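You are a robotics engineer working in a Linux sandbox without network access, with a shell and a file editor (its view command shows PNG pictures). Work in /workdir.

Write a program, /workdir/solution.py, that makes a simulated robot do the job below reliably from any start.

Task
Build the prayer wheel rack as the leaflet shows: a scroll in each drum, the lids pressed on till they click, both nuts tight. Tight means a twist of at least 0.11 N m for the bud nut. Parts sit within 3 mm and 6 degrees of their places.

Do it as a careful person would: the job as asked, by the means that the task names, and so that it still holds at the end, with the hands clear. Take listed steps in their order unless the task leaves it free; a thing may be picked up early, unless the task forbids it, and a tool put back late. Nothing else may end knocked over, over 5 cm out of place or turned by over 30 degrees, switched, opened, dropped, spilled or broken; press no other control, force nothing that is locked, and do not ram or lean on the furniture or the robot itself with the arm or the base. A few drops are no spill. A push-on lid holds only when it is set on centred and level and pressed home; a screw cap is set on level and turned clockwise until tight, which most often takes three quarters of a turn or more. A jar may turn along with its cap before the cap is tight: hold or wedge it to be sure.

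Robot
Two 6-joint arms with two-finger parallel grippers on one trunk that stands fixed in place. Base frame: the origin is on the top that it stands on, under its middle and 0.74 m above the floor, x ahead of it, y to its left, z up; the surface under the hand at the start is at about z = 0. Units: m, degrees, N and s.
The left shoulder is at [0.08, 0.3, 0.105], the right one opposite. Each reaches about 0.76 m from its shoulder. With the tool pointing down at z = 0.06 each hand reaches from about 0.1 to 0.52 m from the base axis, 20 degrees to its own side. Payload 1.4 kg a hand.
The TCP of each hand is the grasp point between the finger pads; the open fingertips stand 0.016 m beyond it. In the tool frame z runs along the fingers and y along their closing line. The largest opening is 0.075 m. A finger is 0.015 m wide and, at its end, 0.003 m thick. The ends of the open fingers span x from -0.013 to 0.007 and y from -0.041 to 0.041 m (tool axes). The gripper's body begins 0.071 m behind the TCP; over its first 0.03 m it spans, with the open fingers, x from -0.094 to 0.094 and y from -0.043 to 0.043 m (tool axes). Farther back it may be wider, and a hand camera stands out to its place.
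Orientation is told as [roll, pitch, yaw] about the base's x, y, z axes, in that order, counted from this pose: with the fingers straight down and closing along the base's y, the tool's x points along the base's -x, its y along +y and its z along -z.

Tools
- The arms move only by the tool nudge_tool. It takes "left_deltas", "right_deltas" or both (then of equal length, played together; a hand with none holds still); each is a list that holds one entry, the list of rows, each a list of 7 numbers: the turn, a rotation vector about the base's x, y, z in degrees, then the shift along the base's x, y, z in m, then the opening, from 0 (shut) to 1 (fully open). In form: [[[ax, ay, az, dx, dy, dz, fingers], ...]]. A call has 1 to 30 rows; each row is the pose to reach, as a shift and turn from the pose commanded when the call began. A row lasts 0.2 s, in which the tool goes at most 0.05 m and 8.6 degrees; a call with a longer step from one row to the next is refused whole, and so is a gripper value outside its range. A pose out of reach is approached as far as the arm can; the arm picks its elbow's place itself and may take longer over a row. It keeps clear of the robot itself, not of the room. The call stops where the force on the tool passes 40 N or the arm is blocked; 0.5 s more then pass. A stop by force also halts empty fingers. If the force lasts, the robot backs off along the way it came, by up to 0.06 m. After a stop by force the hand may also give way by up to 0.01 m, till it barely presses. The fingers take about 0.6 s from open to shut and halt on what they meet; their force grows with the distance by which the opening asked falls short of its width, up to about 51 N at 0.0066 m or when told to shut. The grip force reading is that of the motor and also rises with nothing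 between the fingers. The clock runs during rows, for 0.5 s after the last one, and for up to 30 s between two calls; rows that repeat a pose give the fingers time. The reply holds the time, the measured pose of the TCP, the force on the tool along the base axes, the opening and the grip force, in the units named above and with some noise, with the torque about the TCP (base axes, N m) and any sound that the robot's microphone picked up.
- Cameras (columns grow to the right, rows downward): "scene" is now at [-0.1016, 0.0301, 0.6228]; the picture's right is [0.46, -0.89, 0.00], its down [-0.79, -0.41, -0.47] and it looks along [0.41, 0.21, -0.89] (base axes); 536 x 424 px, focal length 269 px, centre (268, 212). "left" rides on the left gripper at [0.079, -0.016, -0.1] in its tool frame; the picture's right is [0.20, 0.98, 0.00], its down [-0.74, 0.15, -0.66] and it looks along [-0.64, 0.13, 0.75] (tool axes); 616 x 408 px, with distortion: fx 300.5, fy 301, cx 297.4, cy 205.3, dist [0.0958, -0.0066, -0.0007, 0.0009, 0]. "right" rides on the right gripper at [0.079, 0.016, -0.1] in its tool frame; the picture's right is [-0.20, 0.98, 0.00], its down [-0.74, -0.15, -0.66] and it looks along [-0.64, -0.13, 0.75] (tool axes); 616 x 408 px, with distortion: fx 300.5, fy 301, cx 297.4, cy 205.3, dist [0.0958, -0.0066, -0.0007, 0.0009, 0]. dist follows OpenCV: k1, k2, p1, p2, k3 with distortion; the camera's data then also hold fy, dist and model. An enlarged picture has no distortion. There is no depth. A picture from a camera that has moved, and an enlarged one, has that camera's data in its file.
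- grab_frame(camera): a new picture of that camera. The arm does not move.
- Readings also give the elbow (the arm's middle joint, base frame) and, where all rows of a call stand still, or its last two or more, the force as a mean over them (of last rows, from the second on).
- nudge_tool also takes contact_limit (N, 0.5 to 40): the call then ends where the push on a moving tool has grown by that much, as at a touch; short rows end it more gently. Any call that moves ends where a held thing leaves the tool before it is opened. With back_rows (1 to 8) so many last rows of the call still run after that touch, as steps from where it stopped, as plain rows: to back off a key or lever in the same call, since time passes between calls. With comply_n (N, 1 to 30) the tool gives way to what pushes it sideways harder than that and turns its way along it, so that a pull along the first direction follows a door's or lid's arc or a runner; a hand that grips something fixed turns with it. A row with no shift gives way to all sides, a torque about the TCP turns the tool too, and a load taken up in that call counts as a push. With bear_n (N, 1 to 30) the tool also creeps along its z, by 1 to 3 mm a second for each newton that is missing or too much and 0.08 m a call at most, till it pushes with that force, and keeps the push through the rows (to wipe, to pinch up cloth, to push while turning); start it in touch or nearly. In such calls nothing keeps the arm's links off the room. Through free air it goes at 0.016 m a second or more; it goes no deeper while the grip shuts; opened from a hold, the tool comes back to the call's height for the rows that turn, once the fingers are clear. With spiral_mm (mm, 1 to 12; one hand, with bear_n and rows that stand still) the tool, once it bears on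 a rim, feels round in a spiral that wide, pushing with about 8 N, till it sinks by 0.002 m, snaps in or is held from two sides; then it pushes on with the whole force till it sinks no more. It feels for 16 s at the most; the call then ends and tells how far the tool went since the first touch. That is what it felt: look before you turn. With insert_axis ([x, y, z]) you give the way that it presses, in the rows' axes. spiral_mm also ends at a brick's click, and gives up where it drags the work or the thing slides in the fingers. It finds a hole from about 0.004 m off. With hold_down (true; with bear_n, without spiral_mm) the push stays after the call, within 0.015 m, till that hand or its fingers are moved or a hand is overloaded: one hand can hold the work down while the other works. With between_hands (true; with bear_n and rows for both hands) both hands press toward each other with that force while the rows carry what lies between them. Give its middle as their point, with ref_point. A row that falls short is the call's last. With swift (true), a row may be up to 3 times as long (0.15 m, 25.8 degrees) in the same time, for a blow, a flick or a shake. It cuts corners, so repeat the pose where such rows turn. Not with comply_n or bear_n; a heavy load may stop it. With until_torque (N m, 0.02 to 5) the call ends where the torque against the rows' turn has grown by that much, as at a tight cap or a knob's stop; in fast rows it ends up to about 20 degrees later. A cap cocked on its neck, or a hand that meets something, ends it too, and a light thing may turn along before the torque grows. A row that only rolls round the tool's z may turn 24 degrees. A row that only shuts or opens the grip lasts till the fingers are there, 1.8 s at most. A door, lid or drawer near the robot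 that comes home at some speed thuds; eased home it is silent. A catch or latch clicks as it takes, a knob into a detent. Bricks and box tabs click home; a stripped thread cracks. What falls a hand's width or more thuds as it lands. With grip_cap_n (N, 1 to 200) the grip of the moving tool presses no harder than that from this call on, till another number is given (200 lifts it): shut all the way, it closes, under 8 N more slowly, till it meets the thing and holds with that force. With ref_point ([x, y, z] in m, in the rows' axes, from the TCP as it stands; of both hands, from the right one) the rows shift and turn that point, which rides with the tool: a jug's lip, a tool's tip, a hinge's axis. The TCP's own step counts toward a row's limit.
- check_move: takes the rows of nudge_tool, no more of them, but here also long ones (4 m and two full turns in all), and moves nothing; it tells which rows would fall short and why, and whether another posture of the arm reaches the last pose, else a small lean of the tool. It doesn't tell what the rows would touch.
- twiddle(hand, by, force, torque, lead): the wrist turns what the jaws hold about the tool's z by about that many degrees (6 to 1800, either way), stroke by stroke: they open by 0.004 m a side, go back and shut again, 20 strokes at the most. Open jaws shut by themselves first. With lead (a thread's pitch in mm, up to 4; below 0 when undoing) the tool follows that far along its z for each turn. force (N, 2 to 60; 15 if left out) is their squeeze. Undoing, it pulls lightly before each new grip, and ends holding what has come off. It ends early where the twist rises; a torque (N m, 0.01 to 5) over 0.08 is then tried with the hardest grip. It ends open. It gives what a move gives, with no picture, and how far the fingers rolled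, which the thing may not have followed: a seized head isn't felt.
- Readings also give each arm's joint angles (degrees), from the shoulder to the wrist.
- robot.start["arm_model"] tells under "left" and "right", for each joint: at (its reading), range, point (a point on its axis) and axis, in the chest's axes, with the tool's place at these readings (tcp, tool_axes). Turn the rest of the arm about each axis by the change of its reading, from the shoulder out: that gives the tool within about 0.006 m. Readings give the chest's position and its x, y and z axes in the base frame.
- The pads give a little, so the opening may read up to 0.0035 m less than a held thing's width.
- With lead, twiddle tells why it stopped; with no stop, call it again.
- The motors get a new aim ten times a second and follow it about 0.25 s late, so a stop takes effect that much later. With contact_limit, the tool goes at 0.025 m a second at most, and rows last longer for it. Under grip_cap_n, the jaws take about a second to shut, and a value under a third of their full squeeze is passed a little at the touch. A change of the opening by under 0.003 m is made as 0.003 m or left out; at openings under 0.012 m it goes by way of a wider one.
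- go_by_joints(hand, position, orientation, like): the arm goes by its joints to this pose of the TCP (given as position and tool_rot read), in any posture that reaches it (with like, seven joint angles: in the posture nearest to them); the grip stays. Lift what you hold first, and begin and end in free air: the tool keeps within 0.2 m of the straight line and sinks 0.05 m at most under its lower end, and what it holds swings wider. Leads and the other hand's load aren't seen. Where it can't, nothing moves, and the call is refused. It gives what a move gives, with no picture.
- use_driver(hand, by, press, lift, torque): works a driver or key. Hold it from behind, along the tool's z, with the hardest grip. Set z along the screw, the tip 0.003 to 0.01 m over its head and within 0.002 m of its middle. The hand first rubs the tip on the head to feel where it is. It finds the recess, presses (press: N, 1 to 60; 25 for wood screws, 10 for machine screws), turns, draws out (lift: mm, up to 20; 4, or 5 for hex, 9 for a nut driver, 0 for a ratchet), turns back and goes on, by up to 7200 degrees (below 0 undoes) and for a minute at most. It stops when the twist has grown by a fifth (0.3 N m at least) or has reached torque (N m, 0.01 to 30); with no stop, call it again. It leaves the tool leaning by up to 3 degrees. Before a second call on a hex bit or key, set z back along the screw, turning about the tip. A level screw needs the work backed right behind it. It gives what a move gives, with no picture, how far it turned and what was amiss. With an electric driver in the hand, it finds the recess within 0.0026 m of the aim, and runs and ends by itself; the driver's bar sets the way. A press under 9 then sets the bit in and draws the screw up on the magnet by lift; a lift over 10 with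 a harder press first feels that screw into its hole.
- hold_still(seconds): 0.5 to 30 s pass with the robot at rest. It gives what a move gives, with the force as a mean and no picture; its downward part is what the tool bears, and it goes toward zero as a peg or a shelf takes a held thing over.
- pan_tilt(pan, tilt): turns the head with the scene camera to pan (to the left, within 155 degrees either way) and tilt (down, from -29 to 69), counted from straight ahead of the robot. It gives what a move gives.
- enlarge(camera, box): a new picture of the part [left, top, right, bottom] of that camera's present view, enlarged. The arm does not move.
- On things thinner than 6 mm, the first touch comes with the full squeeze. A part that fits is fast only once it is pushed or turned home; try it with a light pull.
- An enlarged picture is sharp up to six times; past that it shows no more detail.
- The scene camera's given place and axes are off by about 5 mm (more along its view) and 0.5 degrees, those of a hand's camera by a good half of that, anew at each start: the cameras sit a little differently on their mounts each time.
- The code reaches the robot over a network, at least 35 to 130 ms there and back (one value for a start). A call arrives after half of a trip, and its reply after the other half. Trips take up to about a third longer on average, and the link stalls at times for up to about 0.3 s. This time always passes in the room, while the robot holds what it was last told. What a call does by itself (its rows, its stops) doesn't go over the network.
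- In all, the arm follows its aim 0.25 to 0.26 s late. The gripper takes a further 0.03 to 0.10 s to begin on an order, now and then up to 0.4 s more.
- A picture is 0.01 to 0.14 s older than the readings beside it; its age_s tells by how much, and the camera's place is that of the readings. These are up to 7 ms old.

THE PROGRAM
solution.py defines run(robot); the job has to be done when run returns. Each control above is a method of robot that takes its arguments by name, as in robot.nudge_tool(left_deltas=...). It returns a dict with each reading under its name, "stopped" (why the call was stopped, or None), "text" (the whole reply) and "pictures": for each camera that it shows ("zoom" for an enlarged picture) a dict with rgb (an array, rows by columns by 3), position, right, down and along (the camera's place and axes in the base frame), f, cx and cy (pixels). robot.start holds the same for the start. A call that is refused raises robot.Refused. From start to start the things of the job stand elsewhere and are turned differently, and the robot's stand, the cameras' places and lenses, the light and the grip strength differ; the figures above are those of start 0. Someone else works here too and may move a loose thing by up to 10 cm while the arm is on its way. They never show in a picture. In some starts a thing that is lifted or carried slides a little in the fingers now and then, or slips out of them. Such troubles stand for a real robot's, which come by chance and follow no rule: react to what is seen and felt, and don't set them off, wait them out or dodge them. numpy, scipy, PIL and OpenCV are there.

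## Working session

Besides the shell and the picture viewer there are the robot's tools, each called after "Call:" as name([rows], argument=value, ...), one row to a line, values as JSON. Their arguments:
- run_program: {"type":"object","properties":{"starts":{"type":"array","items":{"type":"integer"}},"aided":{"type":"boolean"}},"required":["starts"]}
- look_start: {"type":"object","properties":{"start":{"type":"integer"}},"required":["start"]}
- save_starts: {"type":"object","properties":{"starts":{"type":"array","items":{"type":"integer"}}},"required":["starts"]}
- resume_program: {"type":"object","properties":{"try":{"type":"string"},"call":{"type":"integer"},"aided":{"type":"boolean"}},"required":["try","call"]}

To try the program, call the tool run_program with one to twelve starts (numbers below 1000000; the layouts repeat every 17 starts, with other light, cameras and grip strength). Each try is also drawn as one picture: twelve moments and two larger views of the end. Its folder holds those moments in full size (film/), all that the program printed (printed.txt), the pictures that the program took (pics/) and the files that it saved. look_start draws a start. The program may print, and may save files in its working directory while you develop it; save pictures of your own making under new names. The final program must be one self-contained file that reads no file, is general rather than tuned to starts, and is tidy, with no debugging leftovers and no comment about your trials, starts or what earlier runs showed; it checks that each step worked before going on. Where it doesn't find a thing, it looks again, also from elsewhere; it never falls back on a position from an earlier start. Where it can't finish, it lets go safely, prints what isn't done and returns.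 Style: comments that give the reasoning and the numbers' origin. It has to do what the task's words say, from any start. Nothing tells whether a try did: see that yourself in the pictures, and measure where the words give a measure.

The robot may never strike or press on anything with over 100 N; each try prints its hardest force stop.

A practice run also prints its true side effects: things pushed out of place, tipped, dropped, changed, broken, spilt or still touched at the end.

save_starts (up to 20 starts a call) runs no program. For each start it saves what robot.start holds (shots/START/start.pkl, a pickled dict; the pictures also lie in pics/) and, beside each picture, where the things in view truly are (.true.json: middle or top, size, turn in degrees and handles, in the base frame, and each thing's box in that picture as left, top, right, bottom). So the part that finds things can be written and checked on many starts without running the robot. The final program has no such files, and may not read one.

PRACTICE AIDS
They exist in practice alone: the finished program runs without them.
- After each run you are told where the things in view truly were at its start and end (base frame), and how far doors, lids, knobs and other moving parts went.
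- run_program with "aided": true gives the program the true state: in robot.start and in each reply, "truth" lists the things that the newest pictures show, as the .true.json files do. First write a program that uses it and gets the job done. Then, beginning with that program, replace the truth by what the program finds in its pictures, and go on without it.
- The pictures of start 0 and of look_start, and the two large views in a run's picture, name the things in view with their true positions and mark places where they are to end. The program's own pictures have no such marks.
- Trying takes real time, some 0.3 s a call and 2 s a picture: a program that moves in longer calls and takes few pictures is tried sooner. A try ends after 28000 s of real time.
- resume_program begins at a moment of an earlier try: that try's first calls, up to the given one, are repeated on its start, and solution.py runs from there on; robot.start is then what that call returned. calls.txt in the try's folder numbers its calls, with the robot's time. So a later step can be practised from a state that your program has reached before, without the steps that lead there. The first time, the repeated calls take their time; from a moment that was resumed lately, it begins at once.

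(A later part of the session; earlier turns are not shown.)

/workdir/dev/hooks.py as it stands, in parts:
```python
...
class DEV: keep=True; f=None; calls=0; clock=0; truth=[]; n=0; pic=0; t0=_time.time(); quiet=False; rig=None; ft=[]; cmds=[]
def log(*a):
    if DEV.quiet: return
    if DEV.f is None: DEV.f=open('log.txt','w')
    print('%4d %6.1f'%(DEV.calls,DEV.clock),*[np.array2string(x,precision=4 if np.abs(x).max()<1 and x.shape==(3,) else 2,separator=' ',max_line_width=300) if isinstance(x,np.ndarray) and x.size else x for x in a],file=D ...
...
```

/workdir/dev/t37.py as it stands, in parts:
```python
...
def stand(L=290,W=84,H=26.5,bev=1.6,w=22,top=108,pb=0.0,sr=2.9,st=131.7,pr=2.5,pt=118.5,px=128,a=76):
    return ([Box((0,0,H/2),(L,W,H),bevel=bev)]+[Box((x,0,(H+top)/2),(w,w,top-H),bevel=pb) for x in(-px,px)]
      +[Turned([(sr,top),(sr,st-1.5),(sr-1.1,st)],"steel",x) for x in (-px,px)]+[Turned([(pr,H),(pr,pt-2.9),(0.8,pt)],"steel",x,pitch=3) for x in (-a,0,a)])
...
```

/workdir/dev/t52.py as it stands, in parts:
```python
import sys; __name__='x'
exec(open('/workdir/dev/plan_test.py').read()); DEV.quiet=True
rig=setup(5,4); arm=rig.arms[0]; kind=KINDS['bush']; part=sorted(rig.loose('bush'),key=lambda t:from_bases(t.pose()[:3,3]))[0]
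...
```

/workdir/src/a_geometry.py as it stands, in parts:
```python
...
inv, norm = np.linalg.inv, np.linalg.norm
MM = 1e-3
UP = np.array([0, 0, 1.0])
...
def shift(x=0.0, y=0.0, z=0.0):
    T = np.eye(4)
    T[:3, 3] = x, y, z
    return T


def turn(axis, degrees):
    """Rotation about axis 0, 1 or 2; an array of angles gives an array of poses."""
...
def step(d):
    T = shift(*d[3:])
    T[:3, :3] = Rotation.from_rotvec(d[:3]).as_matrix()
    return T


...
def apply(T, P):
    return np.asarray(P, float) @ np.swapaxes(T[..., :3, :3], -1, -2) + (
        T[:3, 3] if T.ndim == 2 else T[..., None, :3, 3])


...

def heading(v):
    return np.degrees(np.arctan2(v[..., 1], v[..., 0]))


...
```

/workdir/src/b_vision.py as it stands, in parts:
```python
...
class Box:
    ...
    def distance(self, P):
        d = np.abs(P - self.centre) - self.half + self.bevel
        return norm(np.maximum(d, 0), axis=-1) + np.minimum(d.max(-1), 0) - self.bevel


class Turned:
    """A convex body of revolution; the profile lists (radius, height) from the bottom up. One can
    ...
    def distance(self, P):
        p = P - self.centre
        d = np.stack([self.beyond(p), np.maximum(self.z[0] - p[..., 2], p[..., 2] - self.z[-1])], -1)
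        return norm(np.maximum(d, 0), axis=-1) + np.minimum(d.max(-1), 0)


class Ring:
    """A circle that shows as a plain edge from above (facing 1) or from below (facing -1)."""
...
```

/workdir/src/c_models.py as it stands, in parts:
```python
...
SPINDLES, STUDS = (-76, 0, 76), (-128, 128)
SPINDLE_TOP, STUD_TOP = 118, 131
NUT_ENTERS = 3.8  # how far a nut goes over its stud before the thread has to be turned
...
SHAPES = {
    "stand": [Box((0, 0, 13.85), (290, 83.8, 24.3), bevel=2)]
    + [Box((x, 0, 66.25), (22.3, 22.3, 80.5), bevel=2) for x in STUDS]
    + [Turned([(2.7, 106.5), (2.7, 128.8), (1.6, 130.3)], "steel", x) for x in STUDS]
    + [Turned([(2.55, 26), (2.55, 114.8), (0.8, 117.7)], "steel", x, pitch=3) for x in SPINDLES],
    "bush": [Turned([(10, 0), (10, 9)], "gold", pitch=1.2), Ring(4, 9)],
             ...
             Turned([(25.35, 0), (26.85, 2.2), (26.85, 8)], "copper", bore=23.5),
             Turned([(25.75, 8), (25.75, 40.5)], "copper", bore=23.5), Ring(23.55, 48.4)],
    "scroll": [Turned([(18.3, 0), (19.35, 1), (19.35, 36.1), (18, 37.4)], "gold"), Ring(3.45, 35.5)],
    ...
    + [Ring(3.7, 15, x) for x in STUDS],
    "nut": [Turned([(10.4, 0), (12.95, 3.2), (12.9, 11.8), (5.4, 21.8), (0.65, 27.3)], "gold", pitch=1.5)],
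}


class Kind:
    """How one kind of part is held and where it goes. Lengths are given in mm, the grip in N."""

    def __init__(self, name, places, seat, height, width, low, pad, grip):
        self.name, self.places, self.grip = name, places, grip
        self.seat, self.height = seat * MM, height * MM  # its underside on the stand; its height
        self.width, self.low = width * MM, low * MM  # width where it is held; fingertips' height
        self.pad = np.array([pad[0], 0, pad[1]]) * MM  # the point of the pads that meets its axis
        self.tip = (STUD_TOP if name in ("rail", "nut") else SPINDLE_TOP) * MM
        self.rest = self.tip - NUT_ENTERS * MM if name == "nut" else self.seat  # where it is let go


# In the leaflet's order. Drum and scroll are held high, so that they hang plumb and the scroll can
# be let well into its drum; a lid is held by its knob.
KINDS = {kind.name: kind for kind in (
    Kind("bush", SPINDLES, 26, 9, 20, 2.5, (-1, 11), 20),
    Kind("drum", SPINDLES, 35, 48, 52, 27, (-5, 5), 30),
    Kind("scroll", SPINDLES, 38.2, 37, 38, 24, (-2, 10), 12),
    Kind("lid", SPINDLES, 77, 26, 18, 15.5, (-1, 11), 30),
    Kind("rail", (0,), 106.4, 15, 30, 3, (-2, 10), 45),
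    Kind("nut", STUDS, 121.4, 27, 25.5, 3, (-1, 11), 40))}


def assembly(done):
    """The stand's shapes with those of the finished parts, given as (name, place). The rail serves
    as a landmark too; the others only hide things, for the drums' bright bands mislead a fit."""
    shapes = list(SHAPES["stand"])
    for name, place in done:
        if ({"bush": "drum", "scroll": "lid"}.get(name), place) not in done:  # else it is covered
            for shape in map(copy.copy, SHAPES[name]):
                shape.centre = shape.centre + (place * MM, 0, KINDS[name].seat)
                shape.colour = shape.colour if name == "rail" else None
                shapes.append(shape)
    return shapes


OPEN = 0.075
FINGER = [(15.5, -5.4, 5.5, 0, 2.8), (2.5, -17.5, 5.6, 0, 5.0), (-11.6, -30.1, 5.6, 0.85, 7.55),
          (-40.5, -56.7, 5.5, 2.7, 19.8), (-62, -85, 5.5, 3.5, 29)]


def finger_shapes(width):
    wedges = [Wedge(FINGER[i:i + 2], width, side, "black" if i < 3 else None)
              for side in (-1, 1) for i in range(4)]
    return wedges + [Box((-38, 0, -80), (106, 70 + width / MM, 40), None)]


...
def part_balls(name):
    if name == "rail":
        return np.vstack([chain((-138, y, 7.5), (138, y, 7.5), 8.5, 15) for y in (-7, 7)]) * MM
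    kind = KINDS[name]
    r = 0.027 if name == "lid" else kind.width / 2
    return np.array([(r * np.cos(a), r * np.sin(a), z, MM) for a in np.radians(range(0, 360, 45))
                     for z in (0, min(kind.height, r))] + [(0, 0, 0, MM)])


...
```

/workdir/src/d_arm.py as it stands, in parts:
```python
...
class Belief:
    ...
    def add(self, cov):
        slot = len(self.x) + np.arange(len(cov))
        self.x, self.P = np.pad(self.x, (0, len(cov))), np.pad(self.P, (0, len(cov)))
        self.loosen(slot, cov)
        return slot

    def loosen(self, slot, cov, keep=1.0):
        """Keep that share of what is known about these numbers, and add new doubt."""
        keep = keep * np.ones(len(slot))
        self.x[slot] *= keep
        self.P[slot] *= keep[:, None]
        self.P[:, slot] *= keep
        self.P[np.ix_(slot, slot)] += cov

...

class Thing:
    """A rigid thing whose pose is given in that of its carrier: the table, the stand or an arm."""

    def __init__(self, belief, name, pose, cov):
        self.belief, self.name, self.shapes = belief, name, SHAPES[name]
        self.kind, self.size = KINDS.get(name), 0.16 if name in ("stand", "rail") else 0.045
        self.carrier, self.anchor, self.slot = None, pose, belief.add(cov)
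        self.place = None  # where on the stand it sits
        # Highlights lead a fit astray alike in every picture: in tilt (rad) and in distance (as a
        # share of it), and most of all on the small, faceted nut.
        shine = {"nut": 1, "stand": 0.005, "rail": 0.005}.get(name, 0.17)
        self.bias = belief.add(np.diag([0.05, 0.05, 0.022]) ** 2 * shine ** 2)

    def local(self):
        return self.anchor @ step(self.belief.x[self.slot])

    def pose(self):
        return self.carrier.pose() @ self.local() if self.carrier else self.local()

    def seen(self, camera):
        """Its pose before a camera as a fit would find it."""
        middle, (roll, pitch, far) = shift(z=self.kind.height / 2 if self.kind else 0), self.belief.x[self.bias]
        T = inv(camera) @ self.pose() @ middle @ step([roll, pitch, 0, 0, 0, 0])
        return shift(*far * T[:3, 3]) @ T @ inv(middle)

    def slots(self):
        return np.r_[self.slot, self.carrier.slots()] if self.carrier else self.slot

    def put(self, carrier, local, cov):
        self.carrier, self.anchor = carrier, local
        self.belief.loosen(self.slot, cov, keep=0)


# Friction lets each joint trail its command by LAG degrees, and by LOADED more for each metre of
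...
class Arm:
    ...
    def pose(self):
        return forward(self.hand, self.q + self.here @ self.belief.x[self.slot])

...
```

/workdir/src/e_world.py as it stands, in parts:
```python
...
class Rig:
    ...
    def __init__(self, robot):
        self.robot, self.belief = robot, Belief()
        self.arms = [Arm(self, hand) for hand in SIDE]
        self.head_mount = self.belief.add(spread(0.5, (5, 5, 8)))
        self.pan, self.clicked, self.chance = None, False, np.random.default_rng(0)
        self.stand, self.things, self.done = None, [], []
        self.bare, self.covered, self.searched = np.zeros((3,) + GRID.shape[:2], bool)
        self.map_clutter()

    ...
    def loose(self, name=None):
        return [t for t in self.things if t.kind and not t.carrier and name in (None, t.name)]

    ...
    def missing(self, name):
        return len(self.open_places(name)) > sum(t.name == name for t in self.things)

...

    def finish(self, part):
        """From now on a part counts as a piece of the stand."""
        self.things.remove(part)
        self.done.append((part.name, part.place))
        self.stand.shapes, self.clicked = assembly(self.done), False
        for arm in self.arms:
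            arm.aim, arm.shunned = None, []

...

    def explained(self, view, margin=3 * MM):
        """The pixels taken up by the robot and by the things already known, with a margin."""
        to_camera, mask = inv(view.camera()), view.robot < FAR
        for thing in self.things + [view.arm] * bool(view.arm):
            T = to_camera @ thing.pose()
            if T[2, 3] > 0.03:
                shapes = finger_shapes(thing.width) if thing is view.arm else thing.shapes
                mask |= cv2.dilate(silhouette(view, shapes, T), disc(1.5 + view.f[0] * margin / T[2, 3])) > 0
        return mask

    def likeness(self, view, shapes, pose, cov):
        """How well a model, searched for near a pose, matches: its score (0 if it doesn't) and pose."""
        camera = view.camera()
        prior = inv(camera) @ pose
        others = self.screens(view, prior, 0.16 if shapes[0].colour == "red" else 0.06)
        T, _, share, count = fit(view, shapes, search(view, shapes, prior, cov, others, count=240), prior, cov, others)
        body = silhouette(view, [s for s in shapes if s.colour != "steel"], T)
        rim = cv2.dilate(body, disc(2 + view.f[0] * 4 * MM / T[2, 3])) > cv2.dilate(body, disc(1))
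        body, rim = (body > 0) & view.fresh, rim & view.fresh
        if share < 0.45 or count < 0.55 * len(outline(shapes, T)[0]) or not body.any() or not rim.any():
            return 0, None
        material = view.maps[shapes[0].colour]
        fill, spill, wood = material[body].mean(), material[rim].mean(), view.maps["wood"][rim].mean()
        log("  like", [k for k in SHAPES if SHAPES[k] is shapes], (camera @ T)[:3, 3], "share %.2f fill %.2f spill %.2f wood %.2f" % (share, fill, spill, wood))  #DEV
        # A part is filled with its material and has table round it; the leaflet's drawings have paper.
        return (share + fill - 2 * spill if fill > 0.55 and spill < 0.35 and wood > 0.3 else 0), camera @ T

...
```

```bash
cd /workdir; cat > /tmp/e2.py <<'E'
import sys; sys.path.insert(0,'/workdir/dev'); from ed import *
# ---- geometry
sub('a_geometry','''def heading(v):''','''def moved_on(cov, T):
    """The covariance of a step, told in the axes of a pose T that rides with it."""
    A = np.kron(np.eye(2), T[:3, :3].T)
    A[3:, :3] = T[:3, :3].T @ np.cross(np.eye(3), T[:3, 3]).T
    return A @ cov @ A.T


def heading(v):''')
# ---- models
cut('c_models','class Kind:','def assembly','''class Kind:
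    """How one kind of part is held and where it goes. Lengths are given in mm, forces in N."""

    def __init__(self, name, places, seat, height, width, low, pad, grip, weight):
        self.name, self.places, self.grip, self.weight = name, places, grip, weight
        self.seat, self.height = seat * MM, height * MM  # its underside on the stand; its height
        self.width, self.low = width * MM, low * MM  # width where it is held; fingertips' height
        self.pad = np.array([pad[0], 0, pad[1]]) * MM  # the point of the pads that meets its axis
        self.tip = (STUD_TOP if name in ("rail", "nut") else SPINDLE_TOP) * MM
        self.rest = self.tip - NUT_ENTERS * MM if name == "nut" else self.seat  # where it is let go


# In the leaflet's order. Drum and scroll are held high, so that they hang plumb and the scroll can
# be let well into its drum; a lid is held by its knob. The weights are from how far the arm sags.
KINDS = {kind.name: kind for kind in (
    Kind("bush", SPINDLES, 26, 9, 20, 2.5, (-1, 11), 20, 0.2),
    Kind("drum", SPINDLES, 35, 48, 52, 27, (-5, 5), 30, 1.2),
    Kind("scroll", SPINDLES, 38.2, 37, 38, 24, (-2, 10), 12, 0.45),
    Kind("lid", SPINDLES, 77, 26, 18, 15.5, (-1, 11), 30, 0.45),
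    Kind("rail", (0,), 106.4, 15, 30, 3, (-2, 10), 45, 1.0),
    Kind("nut", STUDS, 121.4, 27, 25.5, 3, (-1, 11), 40, 0.7))}


def tipped(name, waist, width, rights, rests):
    """A kind of part once it has fallen over. It is then held across its waist (a height on its axis).
    Tilted by less than rights it falls back upright; otherwise it comes to one of its other rests."""
    kind = copy.copy(KINDS[name])
    kind.waist, kind.width, kind.rights, kind.rests = waist * MM, width * MM, rights, rests
    return kind


# The rests are the tilts of the profile's faces. A part tips where its middle passes over the edge
# of its underside; rights keeps some 5 degrees short of that.
TIPPED = {kind.name: kind for kind in (
    tipped("bush", 4.5, 20, 60, (90,)), tipped("drum", 24, 52, 43, (90, 180)), tipped("scroll", 18.7, 38, 40, (90,)),
    tipped("lid", 7.2, 54, 62, (138, 180)), tipped("nut", 7.5, 25.5, 40, (51.5, 90, 128)))}


def lying(name, tilt):
    """The pose of a part whose top is tilted toward x, with its middle over the origin, touching z = 0."""
    if not tilt:
        return np.eye(4)
    T = turn(1, tilt) @ shift(z=-KINDS[name].height / 2)
    corners = [(side * r, 0, z) for s in SHAPES[name] if isinstance(s, Turned) for r, z in zip(s.r, s.z) for side in (-1, 1)]
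    return shift(z=-apply(T, corners)[:, 2].min()) @ T


''')
sub('c_models','for z in (0, min(kind.height, r))] + [(0, 0, 0, MM)])','for z in (0, kind.height)] + [(0, 0, 0, MM)])')
sub('c_models','''Turned([(25.75, 8), (25.75, 40.5)], "copper", bore=23.5), Ring(23.55, 48.4)],''','''Turned([(25.75, 8), (25.75, 40.5)], "copper", bore=23.5), Ring(23.55, 48.4), Ring(3.5, 0, facing=-1)],''')
sub('c_models','''"gold", pitch=1.5)],
}''','''"gold", pitch=1.5),
            Ring(10.4, 0, facing=-1), Ring(3, 0, facing=-1)],
}''')
# ---- Thing
cut('d_arm','class Thing:','    def pose(self):\n        return self.carrier','''class Thing:
    """A rigid thing whose pose is given in that of its carrier: the table, the stand or an arm."""

    def __init__(self, belief, name, pose, cov, tilt=0):
        self.belief, self.name, self.shapes = belief, name, SHAPES[name]
        self.size, self.slot = 0.16 if name in ("stand", "rail") else 0.045, belief.add(0 * cov)
        self.put(None, pose, cov, tilt)
        self.place, self.doubtful = None, False  # where on the stand it sits; if it may have fallen over
        # Highlights lead a fit astray alike in every picture: in tilt (rad) and in distance (as a
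        # share of it), and most of all on the small, faceted nut.
        shine = {"nut": 1, "stand": 0.005, "rail": 0.005}.get(name, 0.17)
        self.bias = belief.add(np.diag([0.05, 0.05, 0.022]) ** 2 * shine ** 2)

    def put(self, carrier, local, cov, tilt=0):
        """Give it a new pose. For a part that lies on the table at a tilt, that is the spot under it."""
        self.carrier, self.anchor, self.tilt = carrier, local, tilt
        self.kind, self.rest = (TIPPED if tilt else KINDS).get(self.name), lying(self.name, 0 if carrier else tilt)
        self.belief.loosen(self.slot, cov, keep=0)

    def local(self):
        return self.anchor @ step(self.belief.x[self.slot]) @ self.rest

    def middle(self):
        return apply(self.pose(), (self.kind.height / 2 if self.kind else 0.05) * UP)

''')
sub('d_arm','''
    def put(self, carrier, local, cov):
        self.carrier, self.anchor = carrier, local
        self.belief.loosen(self.slot, cov, keep=0)
''','')
# ---- world
sub('e_world','''        self.stand, self.things, self.done = None, [], []
''','''        self.stand, self.things, self.done = None, [], []
        self.lost = {}  # by name, where a part was last known to be before it fell or went missing
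''')
sub('e_world','''    def finish(self, part):''','''    def lose(self, part):
        """Strike a part off the list. If it fell, it may also have knocked a neighbour over."""
        log("lost", part.name, part.middle())  #DEV
        self.things.remove(part)
        self.lost[part.name] = part.middle()
        for other in self.loose():
            other.doubtful |= norm((other.middle() - part.middle())[:2]) < 0.08

    def finish(self, part):''')
sub('e_world','''    def explained(self, view, margin=3 * MM):
        """The pixels taken up by the robot and by the things already known, with a margin."""
''','''    def fell_on_stand(self):
        """Whether a part that is being looked for went missing over the stand's base, or close by."""
        return any(self.missing(name) and SHAPES["stand"][0].distance(apply(inv(self.stand.pose()), point * [1, 1, 0])) < 0.05
                   for name, point in self.lost.items())

    def explained(self, view, margin=3 * MM, but_base=False):
        """The pixels taken up by the robot and by the things already known, with a margin."""
''')
sub('e_world','''                shapes = finger_shapes(thing.width) if thing is view.arm else thing.shapes
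''','''                shapes = finger_shapes(thing.width) if thing is view.arm else thing.shapes[but_base and thing is self.stand:]
''')
sub('e_world','''        material = view.maps[shapes[0].colour]
        fill, spill, wood = material[body].mean(), material[rim].mean(), view.maps["wood"][rim].mean()
''','''        material, ground = view.maps[shapes[0].colour], view.maps["wood"]
        if pose[2, 3] + min(pose[2, 2], 0) * 0.05 > 0.02 and self.over_base(pose[:3, 3]):
            material, ground = material * (1 - view.maps["red"] * (shapes[0].colour == "gold")), ground + view.maps["red"]
        fill, spill, wood = material[body].mean(), material[rim].mean(), ground[rim].mean()
''')
E
echo ok
```

```text
ok
```

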